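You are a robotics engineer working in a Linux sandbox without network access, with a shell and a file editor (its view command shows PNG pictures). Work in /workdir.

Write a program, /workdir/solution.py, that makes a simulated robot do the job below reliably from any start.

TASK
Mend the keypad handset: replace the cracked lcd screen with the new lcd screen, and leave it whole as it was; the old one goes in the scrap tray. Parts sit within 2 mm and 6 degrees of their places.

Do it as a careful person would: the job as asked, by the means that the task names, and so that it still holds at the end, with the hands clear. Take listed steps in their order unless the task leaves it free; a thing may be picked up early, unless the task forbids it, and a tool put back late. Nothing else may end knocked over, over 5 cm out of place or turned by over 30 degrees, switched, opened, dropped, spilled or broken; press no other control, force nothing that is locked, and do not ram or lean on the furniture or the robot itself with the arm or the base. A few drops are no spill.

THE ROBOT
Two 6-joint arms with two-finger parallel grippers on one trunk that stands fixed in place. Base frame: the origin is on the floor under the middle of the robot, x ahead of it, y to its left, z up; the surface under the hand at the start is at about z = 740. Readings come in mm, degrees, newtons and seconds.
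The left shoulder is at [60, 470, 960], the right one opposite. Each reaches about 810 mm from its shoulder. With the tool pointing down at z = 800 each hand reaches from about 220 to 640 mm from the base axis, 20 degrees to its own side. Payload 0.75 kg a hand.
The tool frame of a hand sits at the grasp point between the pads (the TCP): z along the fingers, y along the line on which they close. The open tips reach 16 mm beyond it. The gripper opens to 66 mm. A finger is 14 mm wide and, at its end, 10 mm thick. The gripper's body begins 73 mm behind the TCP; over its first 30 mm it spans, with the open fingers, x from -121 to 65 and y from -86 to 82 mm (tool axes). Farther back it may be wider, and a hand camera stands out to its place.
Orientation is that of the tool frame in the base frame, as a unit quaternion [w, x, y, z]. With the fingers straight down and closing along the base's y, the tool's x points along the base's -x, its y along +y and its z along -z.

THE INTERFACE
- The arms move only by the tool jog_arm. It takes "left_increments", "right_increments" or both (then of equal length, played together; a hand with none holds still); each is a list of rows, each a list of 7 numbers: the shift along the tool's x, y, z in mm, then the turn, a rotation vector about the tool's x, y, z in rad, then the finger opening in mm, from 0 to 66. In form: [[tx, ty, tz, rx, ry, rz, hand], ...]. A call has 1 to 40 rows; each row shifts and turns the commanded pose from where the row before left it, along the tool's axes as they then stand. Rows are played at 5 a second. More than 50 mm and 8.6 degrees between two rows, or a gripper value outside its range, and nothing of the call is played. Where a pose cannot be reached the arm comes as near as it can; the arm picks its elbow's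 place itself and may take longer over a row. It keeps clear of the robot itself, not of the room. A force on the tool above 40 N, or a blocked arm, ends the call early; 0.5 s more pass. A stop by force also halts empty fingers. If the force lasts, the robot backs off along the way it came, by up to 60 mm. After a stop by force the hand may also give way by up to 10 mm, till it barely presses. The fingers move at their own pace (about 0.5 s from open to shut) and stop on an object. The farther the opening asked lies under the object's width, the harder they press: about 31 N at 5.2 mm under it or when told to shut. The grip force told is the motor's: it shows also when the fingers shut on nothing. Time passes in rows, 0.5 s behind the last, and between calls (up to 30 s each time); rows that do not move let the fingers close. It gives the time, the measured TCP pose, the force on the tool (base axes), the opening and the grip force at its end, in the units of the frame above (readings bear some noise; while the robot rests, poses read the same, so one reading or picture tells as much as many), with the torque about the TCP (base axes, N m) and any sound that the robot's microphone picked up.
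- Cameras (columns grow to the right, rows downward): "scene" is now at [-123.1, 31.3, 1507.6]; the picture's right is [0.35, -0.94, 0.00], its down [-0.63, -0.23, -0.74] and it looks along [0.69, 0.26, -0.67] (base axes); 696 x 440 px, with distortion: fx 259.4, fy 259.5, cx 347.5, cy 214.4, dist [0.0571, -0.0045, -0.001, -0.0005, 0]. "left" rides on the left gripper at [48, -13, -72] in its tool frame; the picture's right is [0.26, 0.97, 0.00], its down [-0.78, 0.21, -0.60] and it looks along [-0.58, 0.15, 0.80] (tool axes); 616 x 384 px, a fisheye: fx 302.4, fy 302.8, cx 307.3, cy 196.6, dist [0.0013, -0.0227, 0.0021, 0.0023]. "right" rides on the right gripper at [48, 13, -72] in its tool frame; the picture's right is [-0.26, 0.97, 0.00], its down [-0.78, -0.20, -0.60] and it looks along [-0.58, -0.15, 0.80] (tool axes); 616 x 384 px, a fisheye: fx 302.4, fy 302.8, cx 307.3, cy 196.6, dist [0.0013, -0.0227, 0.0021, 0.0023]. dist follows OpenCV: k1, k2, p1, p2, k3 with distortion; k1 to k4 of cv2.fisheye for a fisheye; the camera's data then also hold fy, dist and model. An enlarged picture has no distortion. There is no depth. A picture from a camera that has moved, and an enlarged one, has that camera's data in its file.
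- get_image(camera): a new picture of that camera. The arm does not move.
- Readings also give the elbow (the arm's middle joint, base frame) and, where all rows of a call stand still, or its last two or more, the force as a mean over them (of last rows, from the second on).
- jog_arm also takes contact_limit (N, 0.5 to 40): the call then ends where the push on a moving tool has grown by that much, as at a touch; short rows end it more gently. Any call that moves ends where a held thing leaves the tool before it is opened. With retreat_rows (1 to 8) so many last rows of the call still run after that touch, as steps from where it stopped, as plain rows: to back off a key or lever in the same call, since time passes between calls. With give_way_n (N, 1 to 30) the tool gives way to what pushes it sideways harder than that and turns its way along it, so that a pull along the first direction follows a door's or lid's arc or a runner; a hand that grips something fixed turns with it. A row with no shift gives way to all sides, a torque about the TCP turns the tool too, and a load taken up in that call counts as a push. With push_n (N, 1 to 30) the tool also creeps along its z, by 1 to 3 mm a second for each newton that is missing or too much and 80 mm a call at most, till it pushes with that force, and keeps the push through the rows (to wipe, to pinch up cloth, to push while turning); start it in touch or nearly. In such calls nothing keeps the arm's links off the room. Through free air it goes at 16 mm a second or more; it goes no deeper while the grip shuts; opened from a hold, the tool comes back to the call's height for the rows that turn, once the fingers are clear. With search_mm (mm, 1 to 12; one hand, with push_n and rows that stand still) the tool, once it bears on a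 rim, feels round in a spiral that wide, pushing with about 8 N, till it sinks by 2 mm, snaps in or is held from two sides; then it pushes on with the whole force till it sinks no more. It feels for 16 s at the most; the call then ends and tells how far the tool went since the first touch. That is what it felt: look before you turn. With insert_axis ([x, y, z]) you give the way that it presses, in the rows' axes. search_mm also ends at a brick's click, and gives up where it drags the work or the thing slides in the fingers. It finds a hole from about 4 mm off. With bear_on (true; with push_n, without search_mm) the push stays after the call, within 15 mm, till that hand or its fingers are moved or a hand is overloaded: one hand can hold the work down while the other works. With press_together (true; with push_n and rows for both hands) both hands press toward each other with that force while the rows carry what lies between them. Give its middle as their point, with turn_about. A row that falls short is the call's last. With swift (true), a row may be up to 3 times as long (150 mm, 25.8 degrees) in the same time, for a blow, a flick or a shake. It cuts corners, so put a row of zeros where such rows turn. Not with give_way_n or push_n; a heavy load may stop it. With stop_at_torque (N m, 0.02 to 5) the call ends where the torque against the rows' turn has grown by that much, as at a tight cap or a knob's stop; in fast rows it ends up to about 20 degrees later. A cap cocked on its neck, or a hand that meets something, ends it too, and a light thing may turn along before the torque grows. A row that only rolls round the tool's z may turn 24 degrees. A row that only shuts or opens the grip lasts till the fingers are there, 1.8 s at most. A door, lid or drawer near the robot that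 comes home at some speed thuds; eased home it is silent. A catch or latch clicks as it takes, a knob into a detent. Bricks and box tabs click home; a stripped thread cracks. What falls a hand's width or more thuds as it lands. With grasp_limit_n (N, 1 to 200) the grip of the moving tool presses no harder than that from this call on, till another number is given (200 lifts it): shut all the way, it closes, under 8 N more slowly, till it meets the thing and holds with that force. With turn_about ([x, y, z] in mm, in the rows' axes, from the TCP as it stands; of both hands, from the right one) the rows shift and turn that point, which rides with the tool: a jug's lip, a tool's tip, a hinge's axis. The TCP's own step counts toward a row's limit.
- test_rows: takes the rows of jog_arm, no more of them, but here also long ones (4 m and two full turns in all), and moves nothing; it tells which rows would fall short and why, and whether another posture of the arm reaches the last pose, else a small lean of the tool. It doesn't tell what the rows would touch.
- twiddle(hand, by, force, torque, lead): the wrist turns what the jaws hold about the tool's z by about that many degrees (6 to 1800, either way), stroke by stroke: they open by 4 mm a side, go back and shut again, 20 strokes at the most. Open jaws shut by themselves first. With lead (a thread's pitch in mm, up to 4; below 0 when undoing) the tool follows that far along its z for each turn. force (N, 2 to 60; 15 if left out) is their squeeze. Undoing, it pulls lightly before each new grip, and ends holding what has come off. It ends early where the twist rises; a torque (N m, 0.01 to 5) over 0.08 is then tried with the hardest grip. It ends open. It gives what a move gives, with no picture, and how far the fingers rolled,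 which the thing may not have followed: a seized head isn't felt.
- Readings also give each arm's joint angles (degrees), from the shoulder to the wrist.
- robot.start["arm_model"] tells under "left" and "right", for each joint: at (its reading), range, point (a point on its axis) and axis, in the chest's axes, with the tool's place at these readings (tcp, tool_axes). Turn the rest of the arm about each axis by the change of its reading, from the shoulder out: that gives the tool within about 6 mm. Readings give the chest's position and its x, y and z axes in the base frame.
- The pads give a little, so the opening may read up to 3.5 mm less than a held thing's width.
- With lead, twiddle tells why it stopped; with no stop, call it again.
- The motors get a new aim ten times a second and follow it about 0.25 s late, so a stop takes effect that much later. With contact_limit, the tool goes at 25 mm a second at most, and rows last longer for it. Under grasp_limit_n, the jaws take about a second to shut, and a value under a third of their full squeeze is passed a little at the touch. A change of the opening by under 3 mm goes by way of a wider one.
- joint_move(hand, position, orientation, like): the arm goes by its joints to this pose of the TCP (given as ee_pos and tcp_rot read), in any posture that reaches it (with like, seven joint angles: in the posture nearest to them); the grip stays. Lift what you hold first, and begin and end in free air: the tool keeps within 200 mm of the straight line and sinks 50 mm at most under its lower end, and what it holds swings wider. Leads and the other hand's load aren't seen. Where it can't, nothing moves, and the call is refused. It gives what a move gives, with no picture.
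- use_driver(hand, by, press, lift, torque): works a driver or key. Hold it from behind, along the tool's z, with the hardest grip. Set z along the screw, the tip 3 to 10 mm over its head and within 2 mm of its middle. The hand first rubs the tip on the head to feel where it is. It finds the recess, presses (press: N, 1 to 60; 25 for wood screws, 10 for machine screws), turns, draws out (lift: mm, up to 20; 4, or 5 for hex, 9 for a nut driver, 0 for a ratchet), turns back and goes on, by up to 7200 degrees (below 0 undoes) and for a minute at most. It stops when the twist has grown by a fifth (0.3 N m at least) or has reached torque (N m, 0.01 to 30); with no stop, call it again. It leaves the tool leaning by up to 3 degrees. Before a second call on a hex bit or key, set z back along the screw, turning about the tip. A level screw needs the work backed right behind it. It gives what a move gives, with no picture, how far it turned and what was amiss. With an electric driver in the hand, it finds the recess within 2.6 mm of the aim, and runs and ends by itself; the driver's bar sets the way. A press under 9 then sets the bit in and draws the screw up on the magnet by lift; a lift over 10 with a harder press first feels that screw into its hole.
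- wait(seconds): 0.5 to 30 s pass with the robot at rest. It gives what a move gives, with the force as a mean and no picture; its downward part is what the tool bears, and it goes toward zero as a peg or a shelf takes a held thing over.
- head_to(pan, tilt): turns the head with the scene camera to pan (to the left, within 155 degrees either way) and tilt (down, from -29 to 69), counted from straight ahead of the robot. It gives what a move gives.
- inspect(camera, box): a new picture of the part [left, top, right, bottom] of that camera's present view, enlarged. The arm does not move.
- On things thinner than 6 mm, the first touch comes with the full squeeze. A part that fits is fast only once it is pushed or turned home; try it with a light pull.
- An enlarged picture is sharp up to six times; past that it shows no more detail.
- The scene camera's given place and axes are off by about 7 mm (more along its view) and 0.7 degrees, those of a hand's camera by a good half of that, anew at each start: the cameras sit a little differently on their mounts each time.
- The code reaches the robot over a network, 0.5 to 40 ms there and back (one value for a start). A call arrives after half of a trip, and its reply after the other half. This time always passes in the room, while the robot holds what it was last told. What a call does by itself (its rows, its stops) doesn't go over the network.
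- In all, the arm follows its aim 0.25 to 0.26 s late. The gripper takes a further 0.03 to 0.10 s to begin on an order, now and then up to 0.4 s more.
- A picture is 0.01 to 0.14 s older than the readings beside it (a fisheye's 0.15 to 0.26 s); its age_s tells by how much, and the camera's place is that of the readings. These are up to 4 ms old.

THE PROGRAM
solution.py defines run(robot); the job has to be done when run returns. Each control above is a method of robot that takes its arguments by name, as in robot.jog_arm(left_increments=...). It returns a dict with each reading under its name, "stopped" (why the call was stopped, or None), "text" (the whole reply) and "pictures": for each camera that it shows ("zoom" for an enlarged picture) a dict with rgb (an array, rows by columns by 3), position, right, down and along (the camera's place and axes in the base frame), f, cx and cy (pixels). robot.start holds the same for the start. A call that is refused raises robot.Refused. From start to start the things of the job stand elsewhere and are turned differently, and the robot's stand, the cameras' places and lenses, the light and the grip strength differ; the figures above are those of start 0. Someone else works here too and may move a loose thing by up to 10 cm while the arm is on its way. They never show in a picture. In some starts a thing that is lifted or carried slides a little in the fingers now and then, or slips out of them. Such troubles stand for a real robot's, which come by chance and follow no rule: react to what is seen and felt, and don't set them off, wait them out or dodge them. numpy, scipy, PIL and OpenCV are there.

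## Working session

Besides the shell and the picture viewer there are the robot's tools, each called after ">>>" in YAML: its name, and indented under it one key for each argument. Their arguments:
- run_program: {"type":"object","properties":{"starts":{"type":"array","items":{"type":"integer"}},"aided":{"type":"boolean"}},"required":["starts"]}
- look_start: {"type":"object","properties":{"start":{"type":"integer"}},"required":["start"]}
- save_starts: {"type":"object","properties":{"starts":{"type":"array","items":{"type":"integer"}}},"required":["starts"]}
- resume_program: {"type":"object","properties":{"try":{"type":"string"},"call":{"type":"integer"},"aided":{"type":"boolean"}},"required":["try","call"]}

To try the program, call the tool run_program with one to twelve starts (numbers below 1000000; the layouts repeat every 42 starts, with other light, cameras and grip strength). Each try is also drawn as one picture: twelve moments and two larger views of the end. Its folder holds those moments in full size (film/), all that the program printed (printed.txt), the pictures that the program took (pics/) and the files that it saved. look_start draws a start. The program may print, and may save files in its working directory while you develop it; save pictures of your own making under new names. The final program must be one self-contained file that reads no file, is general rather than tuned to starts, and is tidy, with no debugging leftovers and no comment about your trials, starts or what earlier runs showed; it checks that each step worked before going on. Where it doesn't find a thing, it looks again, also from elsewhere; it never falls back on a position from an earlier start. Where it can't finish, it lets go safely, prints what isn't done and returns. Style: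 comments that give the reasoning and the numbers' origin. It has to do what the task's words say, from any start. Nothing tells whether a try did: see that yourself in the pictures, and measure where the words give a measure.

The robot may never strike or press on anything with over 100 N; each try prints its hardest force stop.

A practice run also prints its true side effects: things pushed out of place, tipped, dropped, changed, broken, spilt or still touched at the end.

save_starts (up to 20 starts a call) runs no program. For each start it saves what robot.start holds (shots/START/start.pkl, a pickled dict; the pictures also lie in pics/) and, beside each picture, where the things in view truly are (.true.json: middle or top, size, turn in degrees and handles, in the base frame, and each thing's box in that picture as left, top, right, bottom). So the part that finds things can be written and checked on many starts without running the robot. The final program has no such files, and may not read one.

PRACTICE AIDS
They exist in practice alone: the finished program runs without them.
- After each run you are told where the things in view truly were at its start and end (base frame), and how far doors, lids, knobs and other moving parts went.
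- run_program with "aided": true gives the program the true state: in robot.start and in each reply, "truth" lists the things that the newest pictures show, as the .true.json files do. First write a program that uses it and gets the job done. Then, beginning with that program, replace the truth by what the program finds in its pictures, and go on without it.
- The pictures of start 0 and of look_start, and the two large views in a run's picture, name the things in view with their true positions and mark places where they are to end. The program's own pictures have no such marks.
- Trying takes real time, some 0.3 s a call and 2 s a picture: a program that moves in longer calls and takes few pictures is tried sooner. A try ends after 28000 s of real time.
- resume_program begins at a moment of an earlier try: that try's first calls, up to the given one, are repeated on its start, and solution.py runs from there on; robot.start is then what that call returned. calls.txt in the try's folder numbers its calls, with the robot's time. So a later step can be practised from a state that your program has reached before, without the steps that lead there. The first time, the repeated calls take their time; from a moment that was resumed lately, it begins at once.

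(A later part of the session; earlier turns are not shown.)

View /tmp/m.png

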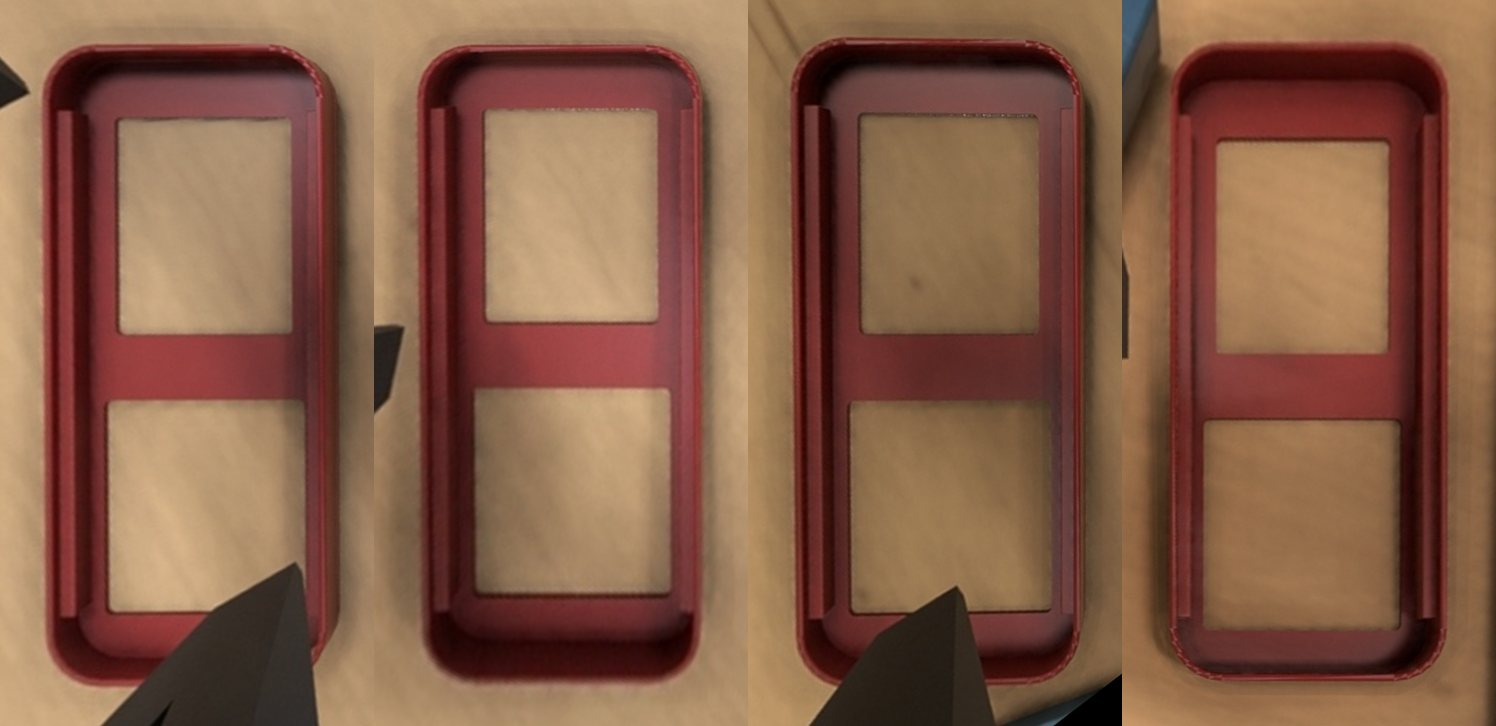

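```bash
cd /workdir; ls; ls dev dev/old; wc -l dev/core.py dev/things.py dev/job.py; cat dev/core.py
```

```text
dev
pics
runs
shots
solution.py
start0
dev:
an1.py
an2.py
an3.py
an4.py
an5.py
an6.py
an7.py
an8.py
an9.py
ba1.py
ba2.py
ba3.py
ba4.py
ba5.py
ba6.py
ba7.py
ba8.py
base.py
bl.py
bz.py
calls.py
core.py
depths.py
devtools.py
drop.py
drops.py
ds.pkl
ds.py
e1.py
e2.py
e3.py
e4.py
e5.py
e6.py
e7.py
e8.py
ed.py
flip.py
fr.py
hook.py
inj.py
job.py
kin.py
mk.sh
mont.py
n.sh
off.py
old
reach.py
reach2.py
s.sh
see.py
slides.py
t1.py
t2.py
t3.py
t4.py
t5.py
t6.py
things.py
tr.py
trk.py
vis.py
x1.py
x2.py
x3.py
x4.py
xs.sh
zoom.py

dev/old:
core1.py
core_b.py
core_c.py
core_d.py
core_e.py
core_f.py
core_g.py
job_b.py
job_c.py
job_d.py
job_e.py
job_f.py
job_g.py
things_c.py
things_d.py
things_e.py
things_f.py
things_g.py
  614 dev/core.py
  273 dev/things.py
  748 dev/job.py
 1635 total
import re
from itertools import product

import cv2
import numpy as np
from scipy.ndimage import gaussian_filter1d
from scipy.spatial.transform import Rotation

inv = np.linalg.inv
norm = np.linalg.norm


class Trouble(Exception):
    """A step could not be done or did not pass its check."""


def note(*words, **things):
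    pass


# ---------------------------------------------------------------- poses

def pose(x=0.0, y=0.0, z=0.0, roll=0.0, pitch=0.0, yaw=0.0):
    """A 4 x 4 pose from mm and degrees."""
    T = np.eye(4)
    T[:3, :3] = Rotation.from_euler("xyz", [roll, pitch, yaw], degrees=True).as_matrix()
    T[:3, 3] = x, y, z
    return T


def from_vector(v):
    """A pose from a shift (mm) and a rotation vector (degrees)."""
    T = np.eye(4)
    T[:3, :3] = Rotation.from_rotvec(v[3:], degrees=True).as_matrix()
    T[:3, 3] = v[:3]
    return T


def to_vector(T):
    return np.r_[T[:3, 3], Rotation.from_matrix(T[:3, :3]).as_rotvec(degrees=True)]


def gap(A, B):
    """Shift and turn that take pose A to pose B, along the axes that both are given in."""
    turn = Rotation.from_matrix(B[:3, :3] @ A[:3, :3].T).as_rotvec(degrees=True)
    return np.r_[B[:3, 3] - A[:3, 3], turn]


def moved(T, v):
    """Pose T shifted and turned about its own origin by v, along the outer axes."""
    M = from_vector(np.r_[v, np.zeros(6 - len(v))])
    M[:3, :3] = M[:3, :3] @ T[:3, :3]
    M[:3, 3] += T[:3, 3]
    return M


def raised(T, dz):
    return moved(T, [0.0, 0.0, dz])


def apply(T, points):
    return np.asarray(points, float) @ T[:3, :3].T + T[:3, 3]


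def yaw_of(T):
    return np.degrees(np.arctan2(T[1, 0], T[0, 0]))


def levelled(T):
    return pose(*T[:3, 3], yaw=yaw_of(T))


def tilt_of(T):
    return np.degrees(np.arccos(min(abs(T[2, 2]), 1.0)))


def camera_pose(picture):
    T = np.eye(4)
    axes = np.stack([picture["right"], picture["down"], picture["along"]], axis=1)
    T[:3, :3] = Rotation.from_matrix(axes).as_matrix()
    T[:3, 3] = picture["position"]
    return T


# ---------------------------------------------------------------- edges in pictures

BRIGHT = np.array([1, 1, 1]) / 3.0
RED = np.array([1.0, -0.5, -0.5])
BLUE = np.array([-1.0, 0.0, 1.0])
YELLOW = np.array([0.3, 0.7, -1.0])
ORANGE = np.array([1.0, 0.0, -1.0])
GREEN = np.array([-0.5, 1.0, -0.5])
ANY = np.zeros(3)


def line(a, b, colour, piece=5.0):
    """Edge pieces (start, end, colour) from a to b; the colour is stronger on their left."""
    a, b = np.array(a, float), np.array(b, float)
    count = max(1, int(round(norm(b - a) / piece)))
    ends = a + np.linspace(0, 1, count + 1)[:, None] * (b - a)
    return np.c_[ends[:-1], ends[1:], np.tile(colour, (count, 1))]


def rectangle(x0, x1, y0, y1, z, colour, corner=1.0, piece=5.0, sides="rfln"):
    """The right, far, left and near side of a level rectangle with the colour inside."""
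    c = corner
    ends = {"r": ((x0 + c, y0, z), (x1 - c, y0, z)), "f": ((x1, y0 + c, z), (x1, y1 - c, z)),
            "l": ((x1 - c, y1, z), (x0 + c, y1, z)), "n": ((x0, y1 - c, z), (x0, y0 + c, z))}
    return np.vstack([line(*ends[s], colour, piece) for s in sides] + [np.zeros((0, 9))])


def facing(eye, x0, x1, y0, y1):
    """The sides of an upright box whose outer walls show from eye, and the others."""
    shows = {"r": eye[1] < y0, "f": eye[0] > x1, "l": eye[1] > y1, "n": eye[0] < x0}
    return [s for s in shows if shows[s]], [s for s in shows if not shows[s]]


def pixels(picture, points):
    """Where points given in the camera's axes show in the picture."""
    x, y, z = np.moveaxis(points, -1, 0)
    if picture.get("model") == "fisheye":
        radius = np.maximum(np.hypot(x, y), 1e-9)
        angle = np.arctan2(radius, z)
        scale = angle * np.polyval([*picture["dist"][::-1], 1.0], angle ** 2) / radius
    else:
        scale = 1.0 / np.maximum(z, 1.0)
        if picture.get("model") == "radial":
            k1, k2 = picture["dist"][:2]
            scale = scale * np.polyval([k2, k1, 1.0], np.minimum((x * x + y * y) * scale ** 2, 4.0))
    return np.stack([picture["f"] * x * scale + picture["cx"],
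                     picture.get("fy", picture["f"]) * y * scale + picture["cy"]], axis=-1)


def prepare(picture, solids=()):
    """The picture with its colours as numbers and a map of where the view is clear.

    solids: (corners, windows) of things in the way, in the camera's axes; a window is a list of
    outlines, and shows what lies inside all of them."""
    def hull(points):
        spots = np.clip(pixels(picture, points), -20000, 20000).astype(np.int32)
        return cv2.fillConvexPoly(np.zeros(clear.shape, np.uint8), cv2.convexHull(spots), 1)

    clear = np.pad(np.ones(np.subtract(picture["rgb"].shape[:2], 8), np.float32), 4)
    for corners, windows in solids:
        hidden = hull(corners)
        for outlines in windows:
            hidden &= 1 - np.min([hull(points) for points in outlines], axis=0)
        clear[hidden > 0] = 0
    return {**picture, "colours": picture["rgb"].astype(np.float32), "clear": clear}


def sample(image, spots):
    spots = np.clip(spots, -9, 9999).astype(np.float32)
    return cv2.remap(image, spots[..., 0], spots[..., 1], cv2.INTER_LINEAR, borderMode=cv2.BORDER_REPLICATE)


def piece_pixels(picture, T, edges):
    """Both ends of each piece in the picture, and its normal toward the coloured side."""
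    a, b = pixels(picture, apply(T, edges[:, :3])), pixels(picture, apply(T, edges[:, 3:6]))
    along = (b - a) / np.maximum(norm(b - a, axis=1), 1e-6)[:, None]
    return a, b, np.c_[along[:, 1], -along[:, 0]]


def measure_edges(picture, T, edges, reach):
    """For each piece the best edge within reach pixels across it, and whether there is one.

    The edge is chosen on the logarithm of the colours, which ignores shade and colour cast, and
    placed on the plain colours, where blur spreads it evenly to both sides."""
    a, b, normal = piece_pixels(picture, T, edges)
    across = np.arange(-np.ceil(reach) - 5, np.ceil(reach) + 5.1, 0.5)
    spots = a[:, None] + np.linspace(0.05, 0.95, 9)[None, :, None] * (b - a)[:, None]
    grid = (spots[:, :, None] + across[:, None] * normal[:, None, None]).reshape(-1, len(across), 2)
    profile = sample(picture["colours"], grid).reshape(len(edges), 9, -1, 3).mean(axis=1)
    step = 5 * gaussian_filter1d(np.log(profile + 12), 2.0, axis=1, order=1)
    score = (step * edges[:, None, 6:9]).sum(axis=2)
    unsigned = ~edges[:, 6:9].any(axis=1)
    score[unsigned] = np.abs(step[unsigned]).mean(axis=2)
    peak = np.zeros(score.shape, bool)
    peak[:, 1:-1] = (score[:, 1:-1] >= score[:, :-2]) & (score[:, 1:-1] >= score[:, 2:])
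    merit = score * peak * (np.abs(across) <= reach) * np.exp(-0.5 * (across / reach) ** 2)
    clear = sample(picture["clear"], grid).reshape(len(edges), 9, -1).mean(axis=1) > 0.7
    merit *= clear
    rows, best = np.arange(len(edges)), merit.argmax(axis=1)
    found = merit[rows, best] > 0.035
    slope = gaussian_filter1d(profile, 1.6, axis=1, order=1)
    slope = (slope * slope[rows, best][:, None]).sum(axis=2)
    near = np.clip(best[:, None] + np.arange(-3, 4), 1, len(across) - 2)
    best = near[rows, slope[rows[:, None], near].argmax(axis=1)]
    lo, mid, hi = (slope[rows, best + k] for k in (-1, 0, 1))
    offset = across[best] + np.clip(0.25 * (lo - hi) / np.minimum(lo - 2 * mid + hi, -1e-9), -0.5, 0.5)
    return (a + b) / 2 + offset[:, None] * normal, found, clear[:, len(across) // 2]


def misses(picture, T, edges, spots):
    a, _, normal = piece_pixels(picture, T, edges)
    return ((spots - a) * normal).sum(axis=1)


def count_edges(picture, T, edges):
    """How many pieces have an edge of the picture within a pixel."""
    if len(edges) == 0:
        return 0
    spots, found, _ = measure_edges(picture, T, edges, 3.0)
    return int((found & (np.abs(misses(picture, T, edges, spots)) < 1.0)).sum())


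class Fit:
    """A thing's pose in the camera's axes, and how well its edges bear that out."""

    def __init__(self, T, hits, shown, spread):
        self.T, self.hits, self.shown, self.spread = T, hits, shown, spread
        self.share = hits / max(shown, 1)
        self.signs, self.face = 0, None

    def merit(self):
        return self.hits + self.signs


def fit_edges(views, guess, slack, reach):
    """Moves the guessed pose till the model's edges lie on those of the pictures.

    views: (picture, edges as a function of the pose) for pictures from one camera place.
    slack: how far the guess may be off, along and about the thing's own axes (mm, degrees).
    reach: the first search width in mm; it narrows to three pixels."""
    slack = np.maximum(np.array(slack, float), 1e-3)
    widest = max(3.0, reach * views[0][0]["f"] / norm(guess[:3, 3]))
    v = np.zeros(6)
    for width in [*np.geomspace(widest, 3.0, 2 + int(2.5 * np.log(widest / 3))), 3.0]:
        T = guess @ from_vector(v)
        seen = []
        for picture, model in views:
            edges = model(T)
            if len(edges) < 4:
                return Fit(guess, 0, 0, slack)
            spots, found, inside = measure_edges(picture, T, edges, width)
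            seen.append((picture, edges[found], spots[found], (inside | found).sum()))

        def errors(u):
            return np.concatenate([misses(p, guess @ from_vector(u), e, s) for p, e, s, _ in seen])

        r = errors(v)
        J = np.stack([(errors(v + 0.01 * d) - r) / 0.01 for d in np.eye(6)], axis=1)
        scale, step = width / 6, np.zeros(6)
        for loosen in (4, 2, 1, 1, 1, 1):
            weight = 1 / ((loosen * scale) ** 2 + (r + J @ step) ** 2)
            weight *= weight * (loosen * scale) ** 2
            H = J.T @ (weight[:, None] * J) + np.diag(slack ** -2)
            step = np.linalg.solve(H, -J.T @ (weight * r) - v / slack ** 2)
        v = v + step
    hits = int((np.abs(errors(v)) < 1.0).sum())
    return Fit(guess @ from_vector(v), hits, sum(s[3] for s in seen), np.sqrt(np.diag(inv(H))))


def rectify(picture, T, xs, ys, z):
    """The picture redrawn on the level z of frame T (camera's axes); NaN where it shows nothing."""
    points = apply(T, np.stack(np.meshgrid(xs, ys, [z], indexing="ij"), axis=-1)[:, :, 0])
    spots = pixels(picture, points)
    blur = 0.4 * (xs[1] - xs[0]) * picture["f"] / norm(points.mean(axis=(0, 1)))
    clear = np.where(picture["clear"] > 0, np.float32(1), np.float32(0))
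    weight = sample(cv2.GaussianBlur(clear, (0, 0), max(blur, 0.3)), spots)[..., None]
    rgb = sample(cv2.GaussianBlur(picture["colours"] * clear[..., None], (0, 0), max(blur, 0.3)), spots)
    return rgb / np.maximum(weight, 1e-3), weight[..., 0] > 0.5


def edge_field(rgb, clear, colour):
    """Vectors up to 1 long across the edges of that colour; for any colour, at twice the angle."""
    gx, gy = np.gradient(np.log(rgb + 12), axis=(0, 1))
    inner = cv2.erode(clear.astype(np.uint8), np.ones((3, 3), np.uint8))[..., None]
    gx, gy = (cv2.GaussianBlur(g * inner, (5, 5), 0.9) for g in (gx, gy))
    if any(colour):
        gx, gy = gx @ np.float32(colour), gy @ np.float32(colour)
        return np.array([gx, gy]) / np.sqrt(gx ** 2 + gy ** 2 + 0.04 ** 2)
    return np.array([gx ** 2 - gy ** 2, 2 * gx * gy]).mean(axis=3) / ((gx ** 2 + gy ** 2).mean(axis=2) + 0.04 ** 2)


def search(picture, guess, edges, radius, turn, step, count):
    """The likeliest poses within radius mm and turn degrees of the guess, in its own plane."""
    middles = (edges[:, :2] + edges[:, 3:5]) / 2
    normals = np.arctan2(edges[:, 4] - edges[:, 1], edges[:, 3] - edges[:, 0]) + np.pi / 2
    size = norm(middles, axis=1).max()
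    n, m = int(radius / step) + 1, int(size / step) + 2
    axis = step * np.arange(-n - m, n + m + 1)
    kinds, kind = np.unique(edges[:, [2, 6, 7, 8]], axis=0, return_inverse=True)
    levels = {z: rectify(picture, guess, axis, axis, z) for z in set(kinds[:, 0])}
    fields = [edge_field(*levels[z], colour) for z, *colour in kinds]
    power = np.where(edges[:, 6:9].any(axis=1), 1, 2)
    best, yaws = np.full((2 * n + 1, 2 * n + 1), -np.inf), np.zeros((2 * n + 1, 2 * n + 1))
    for yaw in np.linspace(-turn, turn, 1 + 2 * int(np.ceil(np.radians(turn) * size / (1.5 * step)))):
        score = np.zeros(best.shape, np.float32)
        cells = np.rint(middles @ pose(yaw=yaw)[:2, :2].T / step).astype(int) + m
        angles = np.float32(power * (normals + np.radians(yaw)))
        for (i, j), nx, ny, k in zip(cells, np.cos(angles), np.sin(angles), kind.ravel()):
            gx, gy = fields[k][:, i:i + 2 * n + 1, j:j + 2 * n + 1]
            score += nx * gx + ny * gy
        yaws[score > best] = yaw
        best = np.maximum(best, score)
    poses = []
    for _ in range(count):
        i, j = np.unravel_index(best.argmax(), best.shape)
        poses.append(guess @ pose((i - n) * step, (j - n) * step, yaw=yaws[i, j]))
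        best[max(i - 2, 0):i + 3, max(j - 2, 0):j + 3] = -np.inf
    return poses


# ---------------------------------------------------------------- the arms

TIP = pose(3.7, 0, 15.0)
FINGER_SKEW = 4.25
TIP_CORNERS = (-9.0, 4.9)


def finger_outlines(opening):
    """For each finger: its side, three corners of its tip and the ways of its outline from there."""
    skew = pose(pitch=FINGER_SKEW)
    for side in (-1, 1):
        y = side * (opening / 2 - 0.18)
        yield side, *apply(skew, [(4.9, y, 0), (-4.9, y, 0), (4.9, y + side * 2.46, 0),
                                  (-0.28, side * 0.098, -1), (0.28, side * 0.44, -1)])


def finger_edges(opening):
    """The fingers' outline as their own camera sees it, in the frame of the tips."""
    pieces = []
    for side, near, far, outer, back, out in finger_outlines(opening):
        pieces += [line(0.85 * near + 0.15 * far, 0.15 * near + 0.85 * far, -side * BRIGHT, 2.3),
                   line(far + 2 * back, far + 40 * back, -side * BRIGHT, 4),
                   line(outer + 2 * out, outer + 28 * out, side * BRIGHT, 3.6)]
    return np.vstack(pieces)


def finger_solids(opening, T):
    return [(apply(T, [near, far, outer, far + 60 * back, outer + 45 * out]), [])
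            for _, near, far, outer, back, out in finger_outlines(opening)]


def hand_points(opening):
    """Points on the fingers and on the gripper's body, in the frame of the tips."""
    fingers = [(x * (7.5 + 0.2 * up) - 2.5, y * (opening / 2 + out * (10 + 0.2 * up)), -up)
               for up, x, y, out in product((0, 5, 10, 20, 30, 45), (-1, 0, 1), (-1, 1), (0, 0.33, 0.67, 1))]
    body = product(np.linspace(-125, 61, 8), np.linspace(-60, 60, 5), [-88])
    wrist = product((-55, 0, 50), (-45, 0, 45), (-130, -170, -215))
    return np.array([*fingers, *body, *wrist])


def hand_pose(lean, x=0.0, y=0.0, z=0.0):
    """The tips over a part's frame: closing across it, the fingers leaning ahead along its x."""
    return pose(x, y, z, pitch=180 - lean)


def hand_numbers(T):
    """The tips' pose as place, lean about x and y, and heading."""
    lean = Rotation.align_vectors([T[:3, 2]], [[0, 0, -1.0]])[0]
    heading = yaw_of(-lean.inv().as_matrix() @ T[:3, :3])
    return np.r_[T[:3, 3], lean.as_rotvec(degrees=True)[:2], heading]


def from_hand_numbers(v):
    return moved(pose(*v[:3], pitch=180, yaw=v[5]), [0, 0, 0, v[3], v[4]])


class Chain:
    """Kinematics of one arm, from the joint angles (degrees) to the fingertips."""
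    JOINTS = [0, 1, 3, 4, 5, 6]

    def __init__(self, model, chest):
        self.at = np.array(model["at"])[self.JOINTS]
        self.range = np.array(model["range"])[self.JOINTS]
        self.points = np.array(model["point"])[self.JOINTS] + chest
        self.axes = np.array(model["axis"])[self.JOINTS]
        self.axes /= norm(self.axes, axis=1)[:, None]
        tool = np.eye(4)
        tool[:3, :3] = Rotation.from_matrix(np.transpose(model["tool_axes"])).as_matrix()
        tool[:3, 3] = np.add(model["tcp"], chest)
        self.home = tool @ TIP
        self.shoulder = self.points[1]
        self.wrist = apply(inv(self.home), self.points[4])

    def forward(self, q):
        """The tips' pose, and its change for a degree of each joint."""
        turns = Rotation.from_rotvec(self.axes * (q - self.at)[:, None], degrees=True).as_matrix()
        T, axes, points = np.eye(4), [], []
        for axis, point, turn in zip(self.axes, self.points, turns):
            axes.append(T[:3, :3] @ axis)
            points.append(apply(T, point))
            link = np.eye(4)
            link[:3, :3], link[:3, 3] = turn, point - turn @ point
            T = T @ link
        T = T @ self.home
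        return T, np.vstack([np.radians(np.cross(axes, T[:3, 3] - np.array(points)).T), np.transpose(axes)])

    def inverse(self, T, q):
        for _ in range(60):
            at, J = self.forward(q)
            step = np.linalg.solve(J.T @ J + 1e-4 * np.eye(6), J.T @ gap(at, T))
            q = q + step * min(1.0, 10 / max(np.abs(step).max(), 1e-9))
            q[2] = max(q[2], 15.0)
            if np.abs(step).max() < 1e-4:
                break
        return q


class Arm:
    FRICTION = np.array([0.33, 0.75, 0.45, 0.25, 0.2, 0.3])

    def __init__(self, robot, side, sounds):
        self.robot, self.side, self.sounds = robot, side, sounds
        start = robot.start
        self.chain = Chain(start["arm_model"][side], np.array(start["chest position"]))
        self.lens = start["pictures"][side]
        self.twist, self.shift = np.eye(4), np.zeros(3)
        self.read(start)
        self.command = self.reading
        self.grip = float(np.clip(self.opening, 0, 66))
        self.camera = inv(self.reading) @ camera_pose(self.lens)
        self.calibrated = False
        self.load = None
        self.sag = np.array([0, -1.0, -0.6, -0.2, 0, 0])
        self.way = np.zeros(6)
        self.landings = 0

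    def read(self, reply):
        w, x, y, z = reply[self.side + "_tcp_rot"]
        tool = np.eye(4)
        tool[:3, :3] = Rotation.from_quat([x, y, z, w]).as_matrix()
        tool[:3, 3] = reply[self.side + "_ee_pos"]
        told = np.array(reply[self.side + "_joint angles"])[Chain.JOINTS]
        at, J = self.chain.forward(told)
        weight = np.array([1, 1, 1, 0.6, 0.6, 0.6])
        A = np.vstack([J * weight[:, None], np.eye(6)])
        self.q = told + np.linalg.lstsq(A, np.r_[gap(at, tool @ TIP) * weight, np.zeros(6)], rcond=None)[0]
        self.reading = self.chain.forward(self.q)[0]
        self.opening = reply[self.side + "_opening"]
        self.force = np.array(reply[self.side + "_force"])
        self.heard = re.findall("snap|pop", str(reply.get("heard", "")))
        self.sounds += self.heard

    @property
    def tips(self):
        return moved(self.reading @ self.twist, self.shift)

    @property
    def eye(self):
        return self.tips @ self.camera

    def joints_for(self, tips, near=None):
        return self.chain.inverse(moved(tips, -self.shift) @ inv(self.twist), self.q if near is None else near)

    def reaches(self, T):
        """Whether the tips get to T, and 30 mm above it, with the elbow bent and the joints off their stops."""
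        chain = self.chain
        wrist = apply(raised(T, 30) @ inv(self.twist), chain.wrist) - self.shift
        if norm(wrist - chain.shoulder) > min(550 + 1.4 * tilt_of(T), 590) or abs(hand_numbers(T)[5]) > 115:
            return False
        q = self.joints_for(T, chain.at)
        return np.all((chain.range[:, 0] + 2.5 < q) & (q < chain.range[:, 1] - 2.5))

    def outward(self, T):
        """A level frame at T whose x points away from the shoulder."""
        way = T[:2, 3] - self.chain.shoulder[:2]
        return pose(*T[:3, 3], yaw=np.degrees(np.arctan2(way[1], way[0])))

    def least_lean(self, T):
        """The least lean of the fingers with which the tips get to frame T."""
        return next((lean for lean in np.arange(FINGER_SKEW, 60) if self.reaches(T @ hand_pose(lean))), 60)

    def aim(self, q, way=0.0):
        """The command under which the joints rest at q, or slide to it in the given ways."""
        return self.chain.forward(q + self.sag + way * self.FRICTION)[0]

    def send(self, aims, grip=None, **options):
        """Sends the command through the given poses, one row or more for each."""
        if grip is not None:
            self.grip = float(grip)
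        rows, tool = [], self.command @ inv(TIP)
        for aim in aims:
            way = gap(tool, aim @ inv(TIP))
            for left in range(int(max(norm(way[:3]) / 45, norm(way[3:]) / 8)) + 1, 0, -1):
                v = to_vector(inv(tool) @ aim @ inv(TIP)) / left
                shift, turn = np.round(v[:3], 1), np.round(np.radians(v[3:]), 3)
                tool = tool @ from_vector(np.r_[shift, np.degrees(turn)])
                rows.append([*shift.tolist(), *turn.tolist(), self.grip])
        self.command = tool @ TIP
        for k in range(0, len(rows), 40):
            reply = self.robot.jog_arm(**{self.side + "_increments": rows[k:k + 40]}, **options)
            self.read(reply)
            if reply["stopped"] or "out of reach" in reply["text"]:
                self.command = self.reading
                raise Trouble(f"the {self.side} arm was stopped: {reply['stopped'] or 'out of reach'}")

    def run_joints(self, poses, gain, rest, **options):
        """Drives the tips through the poses, each joint pushed through its friction the way it has to go."""
        path, way, aims = [self.q], np.zeros(6), []
        for T in poses:
            path.append(self.joints_for(T, path[-1]))
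            way = np.clip(way + (path[-1] - path[-2]) / 0.1, -1, 1)
            aims += [self.aim(q, way) for q in path[-1 if aims else 0:]]
        self.way = way * (0.3 if rest else 1.0)
        self.send(aims + aims[-1:] + [self.aim(path[-1], self.way)] * (2 * rest), **options)
        self.sag += gain * np.abs(way) * np.clip(path[-1] - self.q, -1.0, 1.0)

    def move(self, target, step=25.0, free=True, rest=True, **options):
        """Moves the tips straight to target, step mm a row, slower over the last rows."""
        start = hand_numbers(self.tips)
        way = hand_numbers(target) - start
        count = int(max(norm(way[:3]) / step, norm(way[3:]) / 6)) + 1
        shares = np.r_[1:count, count - np.array([0.5, 0.15, 0, 0] if step > 10 else [0, 0])] / count
        self.run_joints([from_hand_numbers(start + way * share) for share in shares], 0.7 * free, rest, **options)
        self.landings = 0

    def land(self, target, free=True):
        """Comes down on target, always in the same way."""
        radial = self.outward(target)[:3, 0]
        J = self.chain.forward(self.q)[1]
        tilts = [np.r_[0, 0, 0, 1.6 * np.cross(radial, [0, 0, 1]) + roll * radial] for roll in (1.4, -1.4)]
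        tilt = max(tilts, key=lambda v: (np.abs(np.linalg.solve(J, v))[[0, 3]] * [3, 1]).min())
        poses = [raised(self.tips, max(target[2, 3] + 12 - self.tips[2, 3], 0))]
        up = [0, 0, 1.0] - target[2, 1] * target[:3, 1]
        poses += [moved(moved(target, height * up), share * tilt) for height, share in
                  [(14, 2), (14, 2), (10.5, 1.6), (7.5, 1.25), (5, 0.95), (3, 0.65), (1.5, 0.35), (0, 0)]]
        self.landings += free
        self.run_joints(poses, free * max(1 / max(self.landings, 1), 0.3), False)
        return gap(target, self.tips)

    def land_within(self, target, sideways, height, tries):
        for _ in range(tries):
            error = self.land(target)
            note("land", error)
            if norm(error[:2]) < sideways and abs(error[2]) < height:
                return True
        return False

    def pressing(self, q, depth, shift, way=1.0, wobble=0j):
        """The command that presses the tips depth mm down from joints q and shifts them by the wrist alone."""
        J = self.chain.forward(q)[1]
        step = np.array([0, 1.0, 0.9, 0, 0, 0]) * depth / -J[2, 1]
        step[3:5] = np.linalg.solve(J[:2, 3:5], shift) + [wobble.real, wobble.imag]
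        return self.aim(q + step, np.array([0, way, 0, 0, 0, 0]))

    def stir(self, shift, depth):
        """Presses down while the tips spiral round a point that is shift away."""
        spiral = np.r_[np.linspace(0.35, 0.6, 16) * np.exp(1j * np.pi / 4 * np.arange(16)), 0, 0]
        self.send([self.pressing(self.q, depth, shift, 0.75, wobble) for wobble in spiral])

    def nudge(self, shift, depth):
        """Presses down and pushes sideways, harder each time, till the tips have gone by shift or a latch snaps."""
        q, start, unit = self.q, self.tips, shift / max(norm(shift), 1e-6)
        for extra in (0.4, 1.2, 2.0, 2.8):
            self.send([self.pressing(q, depth, shift + extra * unit)] * 2)
            if "snap" in self.heard or gap(start, self.tips)[:2] @ unit > norm(shift):
                return

    def ease(self):
        """Takes the push off, so that nothing moves, snaps or pops unheard between two calls."""
        self.send([self.pressing(self.q, 0.2, np.zeros(2), 0.6)] * 2)

    def close(self):
        """Shuts the fingers, softly at first; shoulder and elbow are kept from creeping on after a landing."""
        q = self.chain.inverse(self.command, self.q) - self.way * self.FRICTION * [0, 1, 1, 0, 0, 0]
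        self.send([self.chain.forward(q)[0]] * 3, 0, grasp_limit_n=7)
        self.set_grip(0, grasp_limit_n=200)

    def place(self, q):
        """Goes by the joints, which also tells exactly what pose is commanded."""
        aim = self.aim(q)
        tool = aim @ inv(TIP)
        x, y, z, w = Rotation.from_matrix(tool[:3, :3]).as_quat().tolist()
        try:
            self.read(self.robot.joint_move(hand=self.side, position=tool[:3, 3].tolist(), orientation=[w, x, y, z],
                                            like=np.insert(q, 2, 0).tolist()))
            self.command = aim
        except self.robot.Refused:
            note("refused")
            pass

    def off(self, target):
        return norm(target[:3, 3] - self.tips[:3, 3])

    def holds(self, width):
        return -3.5 < self.opening - width < 1.0

    def set_grip(self, opening, **options):
        self.send([self.command] * 3, opening, **options)

    def photo(self, points, margin=8):
        """An enlarged picture of the hand's camera that holds the given points."""
        spots = pixels(self.lens, apply(inv(self.eye), points))
        size = np.array(self.lens["rgb"].shape[1::-1])
        lo = np.clip(spots.min(axis=0) - margin, [70, 0], size - [170, 100])
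        hi = np.clip(spots.max(axis=0) + margin, lo + 100, size - [70, 0])
        return self.robot.inspect(camera=self.side, box=[int(v) for v in (*lo, *hi)])["pictures"]["zoom"]

    def calibrate(self):
        """Finds the camera's true place from the fingers, seen at two openings."""
        views = []
        for opening in (66, 40):
            self.set_grip(opening)
            edges = finger_edges(self.opening)
            views.append((prepare(self.photo(apply(self.tips, edges[:, :3]), 20)), lambda T, e=edges: e))
        best = Fit(None, 0, 0, None)
        for start in sorted(product((-8, -4, 0, 4, 8), (-8, -4, 0, 4, 8), (-6, 0, 6)), key=norm):
            fit = fit_edges(views, inv(self.camera) @ pose(*start), [4, 4, 4, 0.3, 0.3, 0.3], 3.0)
            best = max(best, fit, key=Fit.merit)
            if best.share > 0.85:
                break
        note("calibrated", best.hits, best.shown)
        if best.share > 0.7:
            self.camera, self.calibrated = inv(best.T), True

    def level_by(self, T):
        """Takes T, a level thing in the camera's axes, to correct the hand's read tilt."""
        up = (self.reading @ self.camera @ T)[:3, 2]
        fix = Rotation.align_vectors([[0, 0, 1.0]], [up])[0].as_matrix()
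        self.twist = np.eye(4)
        self.twist[:3, :3] = self.reading[:3, :3].T @ fix @ self.reading[:3, :3]
```

```bash
cd /workdir; cat dev/things.py
```

```text
# ---------------------------------------------------------------- the things

TABLE = 740.0
FRONT_WINDOWS = [(-48.6, -8.3, 18.45, 4), (4.65, 45.05, 16.5, 4)]


def outline(eye, x, y, top, colour, corner, piece):
    """The top edges of an upright box that stand against the background, with no wall showing under them."""
    return rectangle(-x, x, -y, y, top, colour, corner, piece, facing(eye, -x, x, -y, y)[1])


def silhouette(eye, x, y, bottom, top, colour, corner, piece):
    """The outline, closed by the foot of the walls that show."""
    foot = rectangle(-x, x, -y, y, bottom, colour, corner, piece, facing(eye, -x, x, -y, y)[0])
    return np.vstack([outline(eye, x, y, top, colour, corner, piece), foot])


def holder_edges(eye):
    return rectangle(-80.3, 80.3, -42, 42, -15.4, BLUE, 3, 8)


def body_edges(eye):
    return np.vstack([rectangle(-56, 56, -23.6, 23.6, -0.7, -BLUE, 9, 8, "lr"),
                      rectangle(-50, -6.15, -20, 20, 1.4, -GREEN, 3, 4, "f")])


def board_edges(eye):
    return rectangle(-85, 85, -64.9, 64.9, -5, BLUE, 12, 8)


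def tray_edges(eye):
    shown, hidden = facing(eye, -67, 67, -82, 82)
    return np.vstack([rectangle(-40, 40, -55, 55, 18, YELLOW, 10, 8, hidden),
                      rectangle(-35.5, 35.5, -50.5, 50.5, -4, YELLOW, 10, 8, shown)])


def front_edges(eye):
    edges = [outline(eye, 57.9, 25.2, 5.8, RED, 12, 6)]
    for x0, x1, y, _ in FRONT_WINDOWS:
        sides = "rfln" if norm(eye) > 150 else facing(eye, x0, x1, -y, y)[0]
        edges.append(rectangle(x0, x1, -y, y, 5.8, -RED, 1, 4, sides))
    return np.vstack(edges)


def front_signs(picture, T):
    windows = [rectangle(x0, x1, -y, y, 5.8, -RED, 1, 10) for x0, x1, y, _ in FRONT_WINDOWS]
    return count_edges(picture, T, np.vstack(windows))


def front_back_edges(eye):
    edges = [silhouette(eye, 57.9, 25.2, -2, 5.8, RED, 12, 6)]
    for x0, x1, y, _ in FRONT_WINDOWS:
        edges.append(rectangle(x0, x1, -y, y, -1, -RED, 1, 4, "fn" + "".join(set("lr") - set(facing(eye, x0, x1, -y, y)[0]))))
    return np.vstack(edges)


def bezel_back_edges(eye):
    return np.vstack([silhouette(eye, 25.3, 20.3, 0, 5.1, ANY, 2, 4), rectangle(-21.5, 21.5, -16.5, 16.5, 0.5, ANY, 2, 4)])


def lcd_back_edges(eye):
    return silhouette(eye, 23, 18, 0, 4, BRIGHT, 1, 4)


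def bezel_edges(eye):
    return np.vstack([outline(eye, 25.3, 20.3, 5.1, ANY, 2, 4), rectangle(-21.5, 21.5, -16.5, 16.5, 5.1, ANY, 2, 4)])


def bezel_signs(picture, T):
    shown = facing(inv(T)[:3, 3], -25.3, 25.3, -20.3, 20.3)[0]
    opposite = ["lnrf"["rfln".index(side)] for side in shown]
    walls = np.vstack([rectangle(-25.3, 25.3, -20.3, 20.3, z, ANY, 2, 4, shown) for z in (0.3, 5.1)]
                      + [rectangle(-24.5, 24.5, -19.5, 19.5, 0.3, ANY, 5, 4, opposite)])
    ring = rectangle(-23.4, 23.4, -18.4, 18.4, 5.1, ANY, 0, 0.5)[:330, :3]
    spots = pixels(picture, apply(T, ring * [[[0.957, 0.946, 1]], [[1.043, 1.054, 1]]]))
    colours = np.log(sample(picture["colours"], spots).reshape(2, -1, 3, 3).mean(axis=2) + 12)
    clear = sample(picture["clear"], spots)[:, 1::3] > 0.5
    along = (np.abs(np.diff(colours, axis=1)).mean(axis=2) > 0.15) & clear[:, 1:] & clear[:, :-1]
    across = (np.abs(colours[0] - colours[1]).mean(axis=1) > 0.2) & clear.all(axis=0)
    return count_edges(picture, T, walls) - int(along.sum() + across.sum() / 2)


def lcd_edges(eye):
    return np.vstack([outline(eye, 23, 18, 4, BRIGHT, 4, 4),
                      rectangle(-18.1, 21.9, -16.5, 16.5, 4, -BRIGHT, 1, 4),
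                      rectangle(-23, -19, -12, 12, 4, ORANGE, 0.7, 4, "rfl")])


class Look:
    """What something looks like: its edges as a function of the eye's place, searched for in steps of step mm."""

    def __init__(self, edges, step):
        self.edges, self.step = edges, step

    def model(self, T):
        return self.edges(inv(T)[:3, 3])

    def fit(self, picture, guess, slack, reach=2.0):
        return fit_edges([(picture, self.model)], guess, slack, reach)

    def find(self, picture, guess, radius, turn, height=5.0, tilt=2.0, count=3):
        """The best fit within radius mm and turn degrees of the guess (camera's axes)."""
        poses = search(picture, guess, self.model(guess), radius, turn, self.step, count)
        slack = [2 * self.step, 2 * self.step, height, tilt, tilt, 3.0]
        return max((self.fit(picture, T, slack, 2.5 * self.step) for T in poses), key=Fit.merit)


class Face(Look):
    """One side of a part, lying uppermost; signs gives further evidence, twins are shifts that look nearly alike."""

    def __init__(self, edges, signs=None, twins=(), symmetric=False):
        super().__init__(edges, 1.0)
        self.signs, self.twins, self.symmetric = signs, twins, symmetric

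    def fit(self, picture, guess, slack, reach=2.0):
        fits = [super().fit(picture, guess, slack, reach)]
        if fits[0].share > 0.5:
            for x in self.twins:
                fits.append(super().fit(picture, fits[0].T @ pose(x), slack, 0.4 * abs(x)))
        for fit in fits:
            fit.face, fit.signs = self, self.signs(picture, fit.T) if self.signs else 0
        return max(fits, key=Fit.merit)


class Thing:
    """Something that takes up room, as blocks (x, y, half length, half width, top) in its own frame."""

    def __init__(self, name, half, blocks):
        self.name, self.half, self.blocks = name, half, blocks

    def corners(self, T, margin=0.0):
        x, y = np.add(self.half, margin)
        return apply(T, [(x, y, 0), (x, -y, 0), (-x, y, 0), (-x, -y, 0)])


class Site(Thing, Look):
    """Something that stands on the table, its frame level mm above it; pose is where it was last seen."""

    def __init__(self, name, edges, half, level, blocks):
        Thing.__init__(self, name, half, blocks)
        Look.__init__(self, edges, 3.0)
        self.level = level
        self.pose = None


class Phone(Site):
    """The phone's body in its holder; once learnt, the signs on the keys sharpen its pose."""

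    def __init__(self):
        super().__init__("phone holder", self.all_edges, (80, 42), 30,
                         [(0, 0, 80.3, 42, -15.4), (0, 0, 68, 24, -0.5), (-28, 0, 22, 20, 7)])
        self.closed = True
        self.signs = None

    def all_edges(self, eye):
        return np.vstack([holder_edges(eye), front_edges(eye) if self.closed else body_edges(eye)])

    def fit(self, picture, guess, slack, reach=2.0):
        fit = super().fit(picture, guess, slack, reach)
        if self.signs is None or picture["f"] < 2 * norm(guess[:3, 3]):
            return fit
        views = [(picture, self.model), (picture, lambda T: self.signs)]
        for start in (fit.T, guess, guess @ pose(z=1.5), guess @ pose(z=-1.5)):
            for T in search(picture, start, self.signs, 4.0, 1.0, 0.25, 2):
                fine = fit_edges(views, T, np.minimum(slack, [1, 1, 1, 0.3, 0.3, 0.5]), 0.5)
                signs = count_edges(picture, fine.T, self.signs)
                if signs > max(fit.signs, 0.45 * len(self.signs)):
                    fit.T, fit.spread, fit.signs = fine.T, fine.spread, signs
            if fit.signs > 0.7 * len(self.signs):
                break
        return fit

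    def learn_signs(self, picture, T):
        xs, ys = np.arange(-48, -9, 0.1), np.arange(-17, 17, 0.1)
        grey = rectify(picture, T, xs, ys, 7.0)[0].mean(axis=2)
        on_key = (np.abs((xs + 32.1) % 8 - 4) < 2.7)[:, None] & (np.abs((ys + 6.2) % 12.4 - 6.2) < 4)
        white = on_key & (grey > np.percentile(grey[on_key], [30, 99]).mean())
        pieces = []
        for contour in cv2.findContours(white.astype(np.uint8), cv2.RETR_LIST, cv2.CHAIN_APPROX_NONE)[0]:
            points = np.c_[xs[contour[:, 0, 1]], ys[contour[:, 0, 0]], np.full(len(contour), 7.0)]
            pieces += [np.r_[a, b, BRIGHT] for a, b in zip(points[::16], points[8::16]) if norm(a - b) > 0.7]
        if len(pieces) < 20:
            return
        edges = np.array(pieces)
        spots, found, _ = measure_edges(picture, T, edges, 3.0)
        a, b, _ = piece_pixels(picture, T, edges)
        rays = np.c_[(spots - [picture["cx"], picture["cy"]]) / picture["f"], np.ones(len(edges))] @ T[:3, :3]
        eye = inv(T)[:3, 3]
        shift = eye + rays * ((7.0 - eye[2]) / rays[:, 2:]) - (edges[:, :3] + edges[:, 3:6]) / 2
        edges[:, [0, 1, 3, 4]] += shift[:, [0, 1, 0, 1]]
        self.signs = edges[found]


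class Part(Thing):
    """A part of the phone: it lies at place, on a site or loose, or sits at held in the frame of the tips."""

    def __init__(self, name, faces, half, heights, windows, seat, rest, depth, rim, ride=0.0):
        super().__init__(name, half, [(0, 0, *half, heights[1])])
        self.faces, self.face = faces, faces[0]
        self.heights, self.windows, self.seat, self.rest = heights, windows, seat, rest
        self.depth, self.rim, self.ride = depth, rim, ride
        self.site = self.place = self.held = self.grasp = None
        self.lost = False
        self.misses = []

    @property
    def pose(self):
        return self.site.pose @ self.place if self.site else self.place

    @property
    def flipped(self):
        return self.face is not self.faces[0]

    def likeliest(self, picture, fit):
        """The fit, or one of the part turned end for end or upside down if that clearly explains more."""
        others = [face.find(picture, fit.T @ pose(yaw=yaw), 7, 4, 6, 5, 2)
                  for face in self.faces for yaw in (0, 180)[:2 - face.symmetric]]
        return max([fit] + others, key=lambda other: other.merit() * other.share + 3 * (other is fit))

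    def lies_at(self, T, site=None):
        self.site, self.place, self.lost = site, inv(site.pose) @ T if site else T, False

    def underside(self, T, inset=0.0):
        x, y = np.subtract(self.half, inset)
        return apply(T, list(product(np.linspace(-x, x, 9), np.linspace(-y, y, 5), self.heights[:1])))

    def tipped(self):
        """By how many degrees the part has turned in the fingers."""
        return norm(gap(self.grasp.hand, inv(self.held))[3:])

    def tip_height(self):
        """The height of the fingertips' lowest corner in the held part's frame."""
        return apply(inv(self.held) @ pose(pitch=FINGER_SKEW), [(x, 0, 0) for x in TIP_CORNERS])[:, 2].min()

    def cant(self):
        """The roll that the part keeps when it is put down, since levelling it would dip a fingertip."""
        roll = to_vector(self.grasp.hand @ self.held)[3]
        room = 0.7 + np.degrees(max(self.tip_height() - 1.0, 0) / 28) if self.depth > 0 else 10
        roll -= np.clip(roll, -room, room)
        return pose(z=self.half[1] * np.sin(np.radians(abs(roll))), roll=roll)

    def well_held(self):
        return self.tip_height() < self.heights[1] - 0.8 and self.tipped() < 8

    def solid(self, T, margin):
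        """What the part hides when it is at T, give or take margin mm."""
        def window(x0, x1, y, z):
            return apply(T, [(x, side * (y - margin), z) for x in (x0 + margin, x1 - margin) for side in (-1, 1)])

        corners = np.vstack([self.corners(T @ pose(z=z), margin) for z in self.heights])
        return corners, [[window(x0, x1, y, z) for z in (under, self.heights[1])] for x0, x1, y, under in self.windows]


class Grasp:
    """A way to take a part: hand is the tips' pose in the part's frame."""

    def __init__(self, arm, part, lean, turn, offset, roll):
        self.arm, self.lean, self.kind = arm, lean, (arm, turn, offset)
        self.straight, self.direct = turn == 0 and abs(roll) < 3, False
        along, across = part.half[::1 if turn % 180 == 0 else -1]
        self.width, self.behind = 2 * across, along + offset
        dip = max(np.multiply(TIP_CORNERS, np.sin(np.radians(lean - FINGER_SKEW))))
        depth = part.depth if part.site else max(part.depth, part.heights[0] + 0.7)
        if part.site and not isinstance(part.site, Phone):
            depth += part.ride
        self.hand = pose(roll=roll, yaw=turn) @ hand_pose(lean, offset + 0.8 * dip * np.sign(lean), 0, depth + dip)

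    def tip_heights(self):
        """How high the two fingertips end, in the part's frame."""
        corners = [[(x, y * self.width / 2, 0) for x in TIP_CORNERS] for y in (-1, 1)]
        return apply(self.hand @ pose(pitch=FINGER_SKEW), corners)[..., 2].min(axis=1)
```

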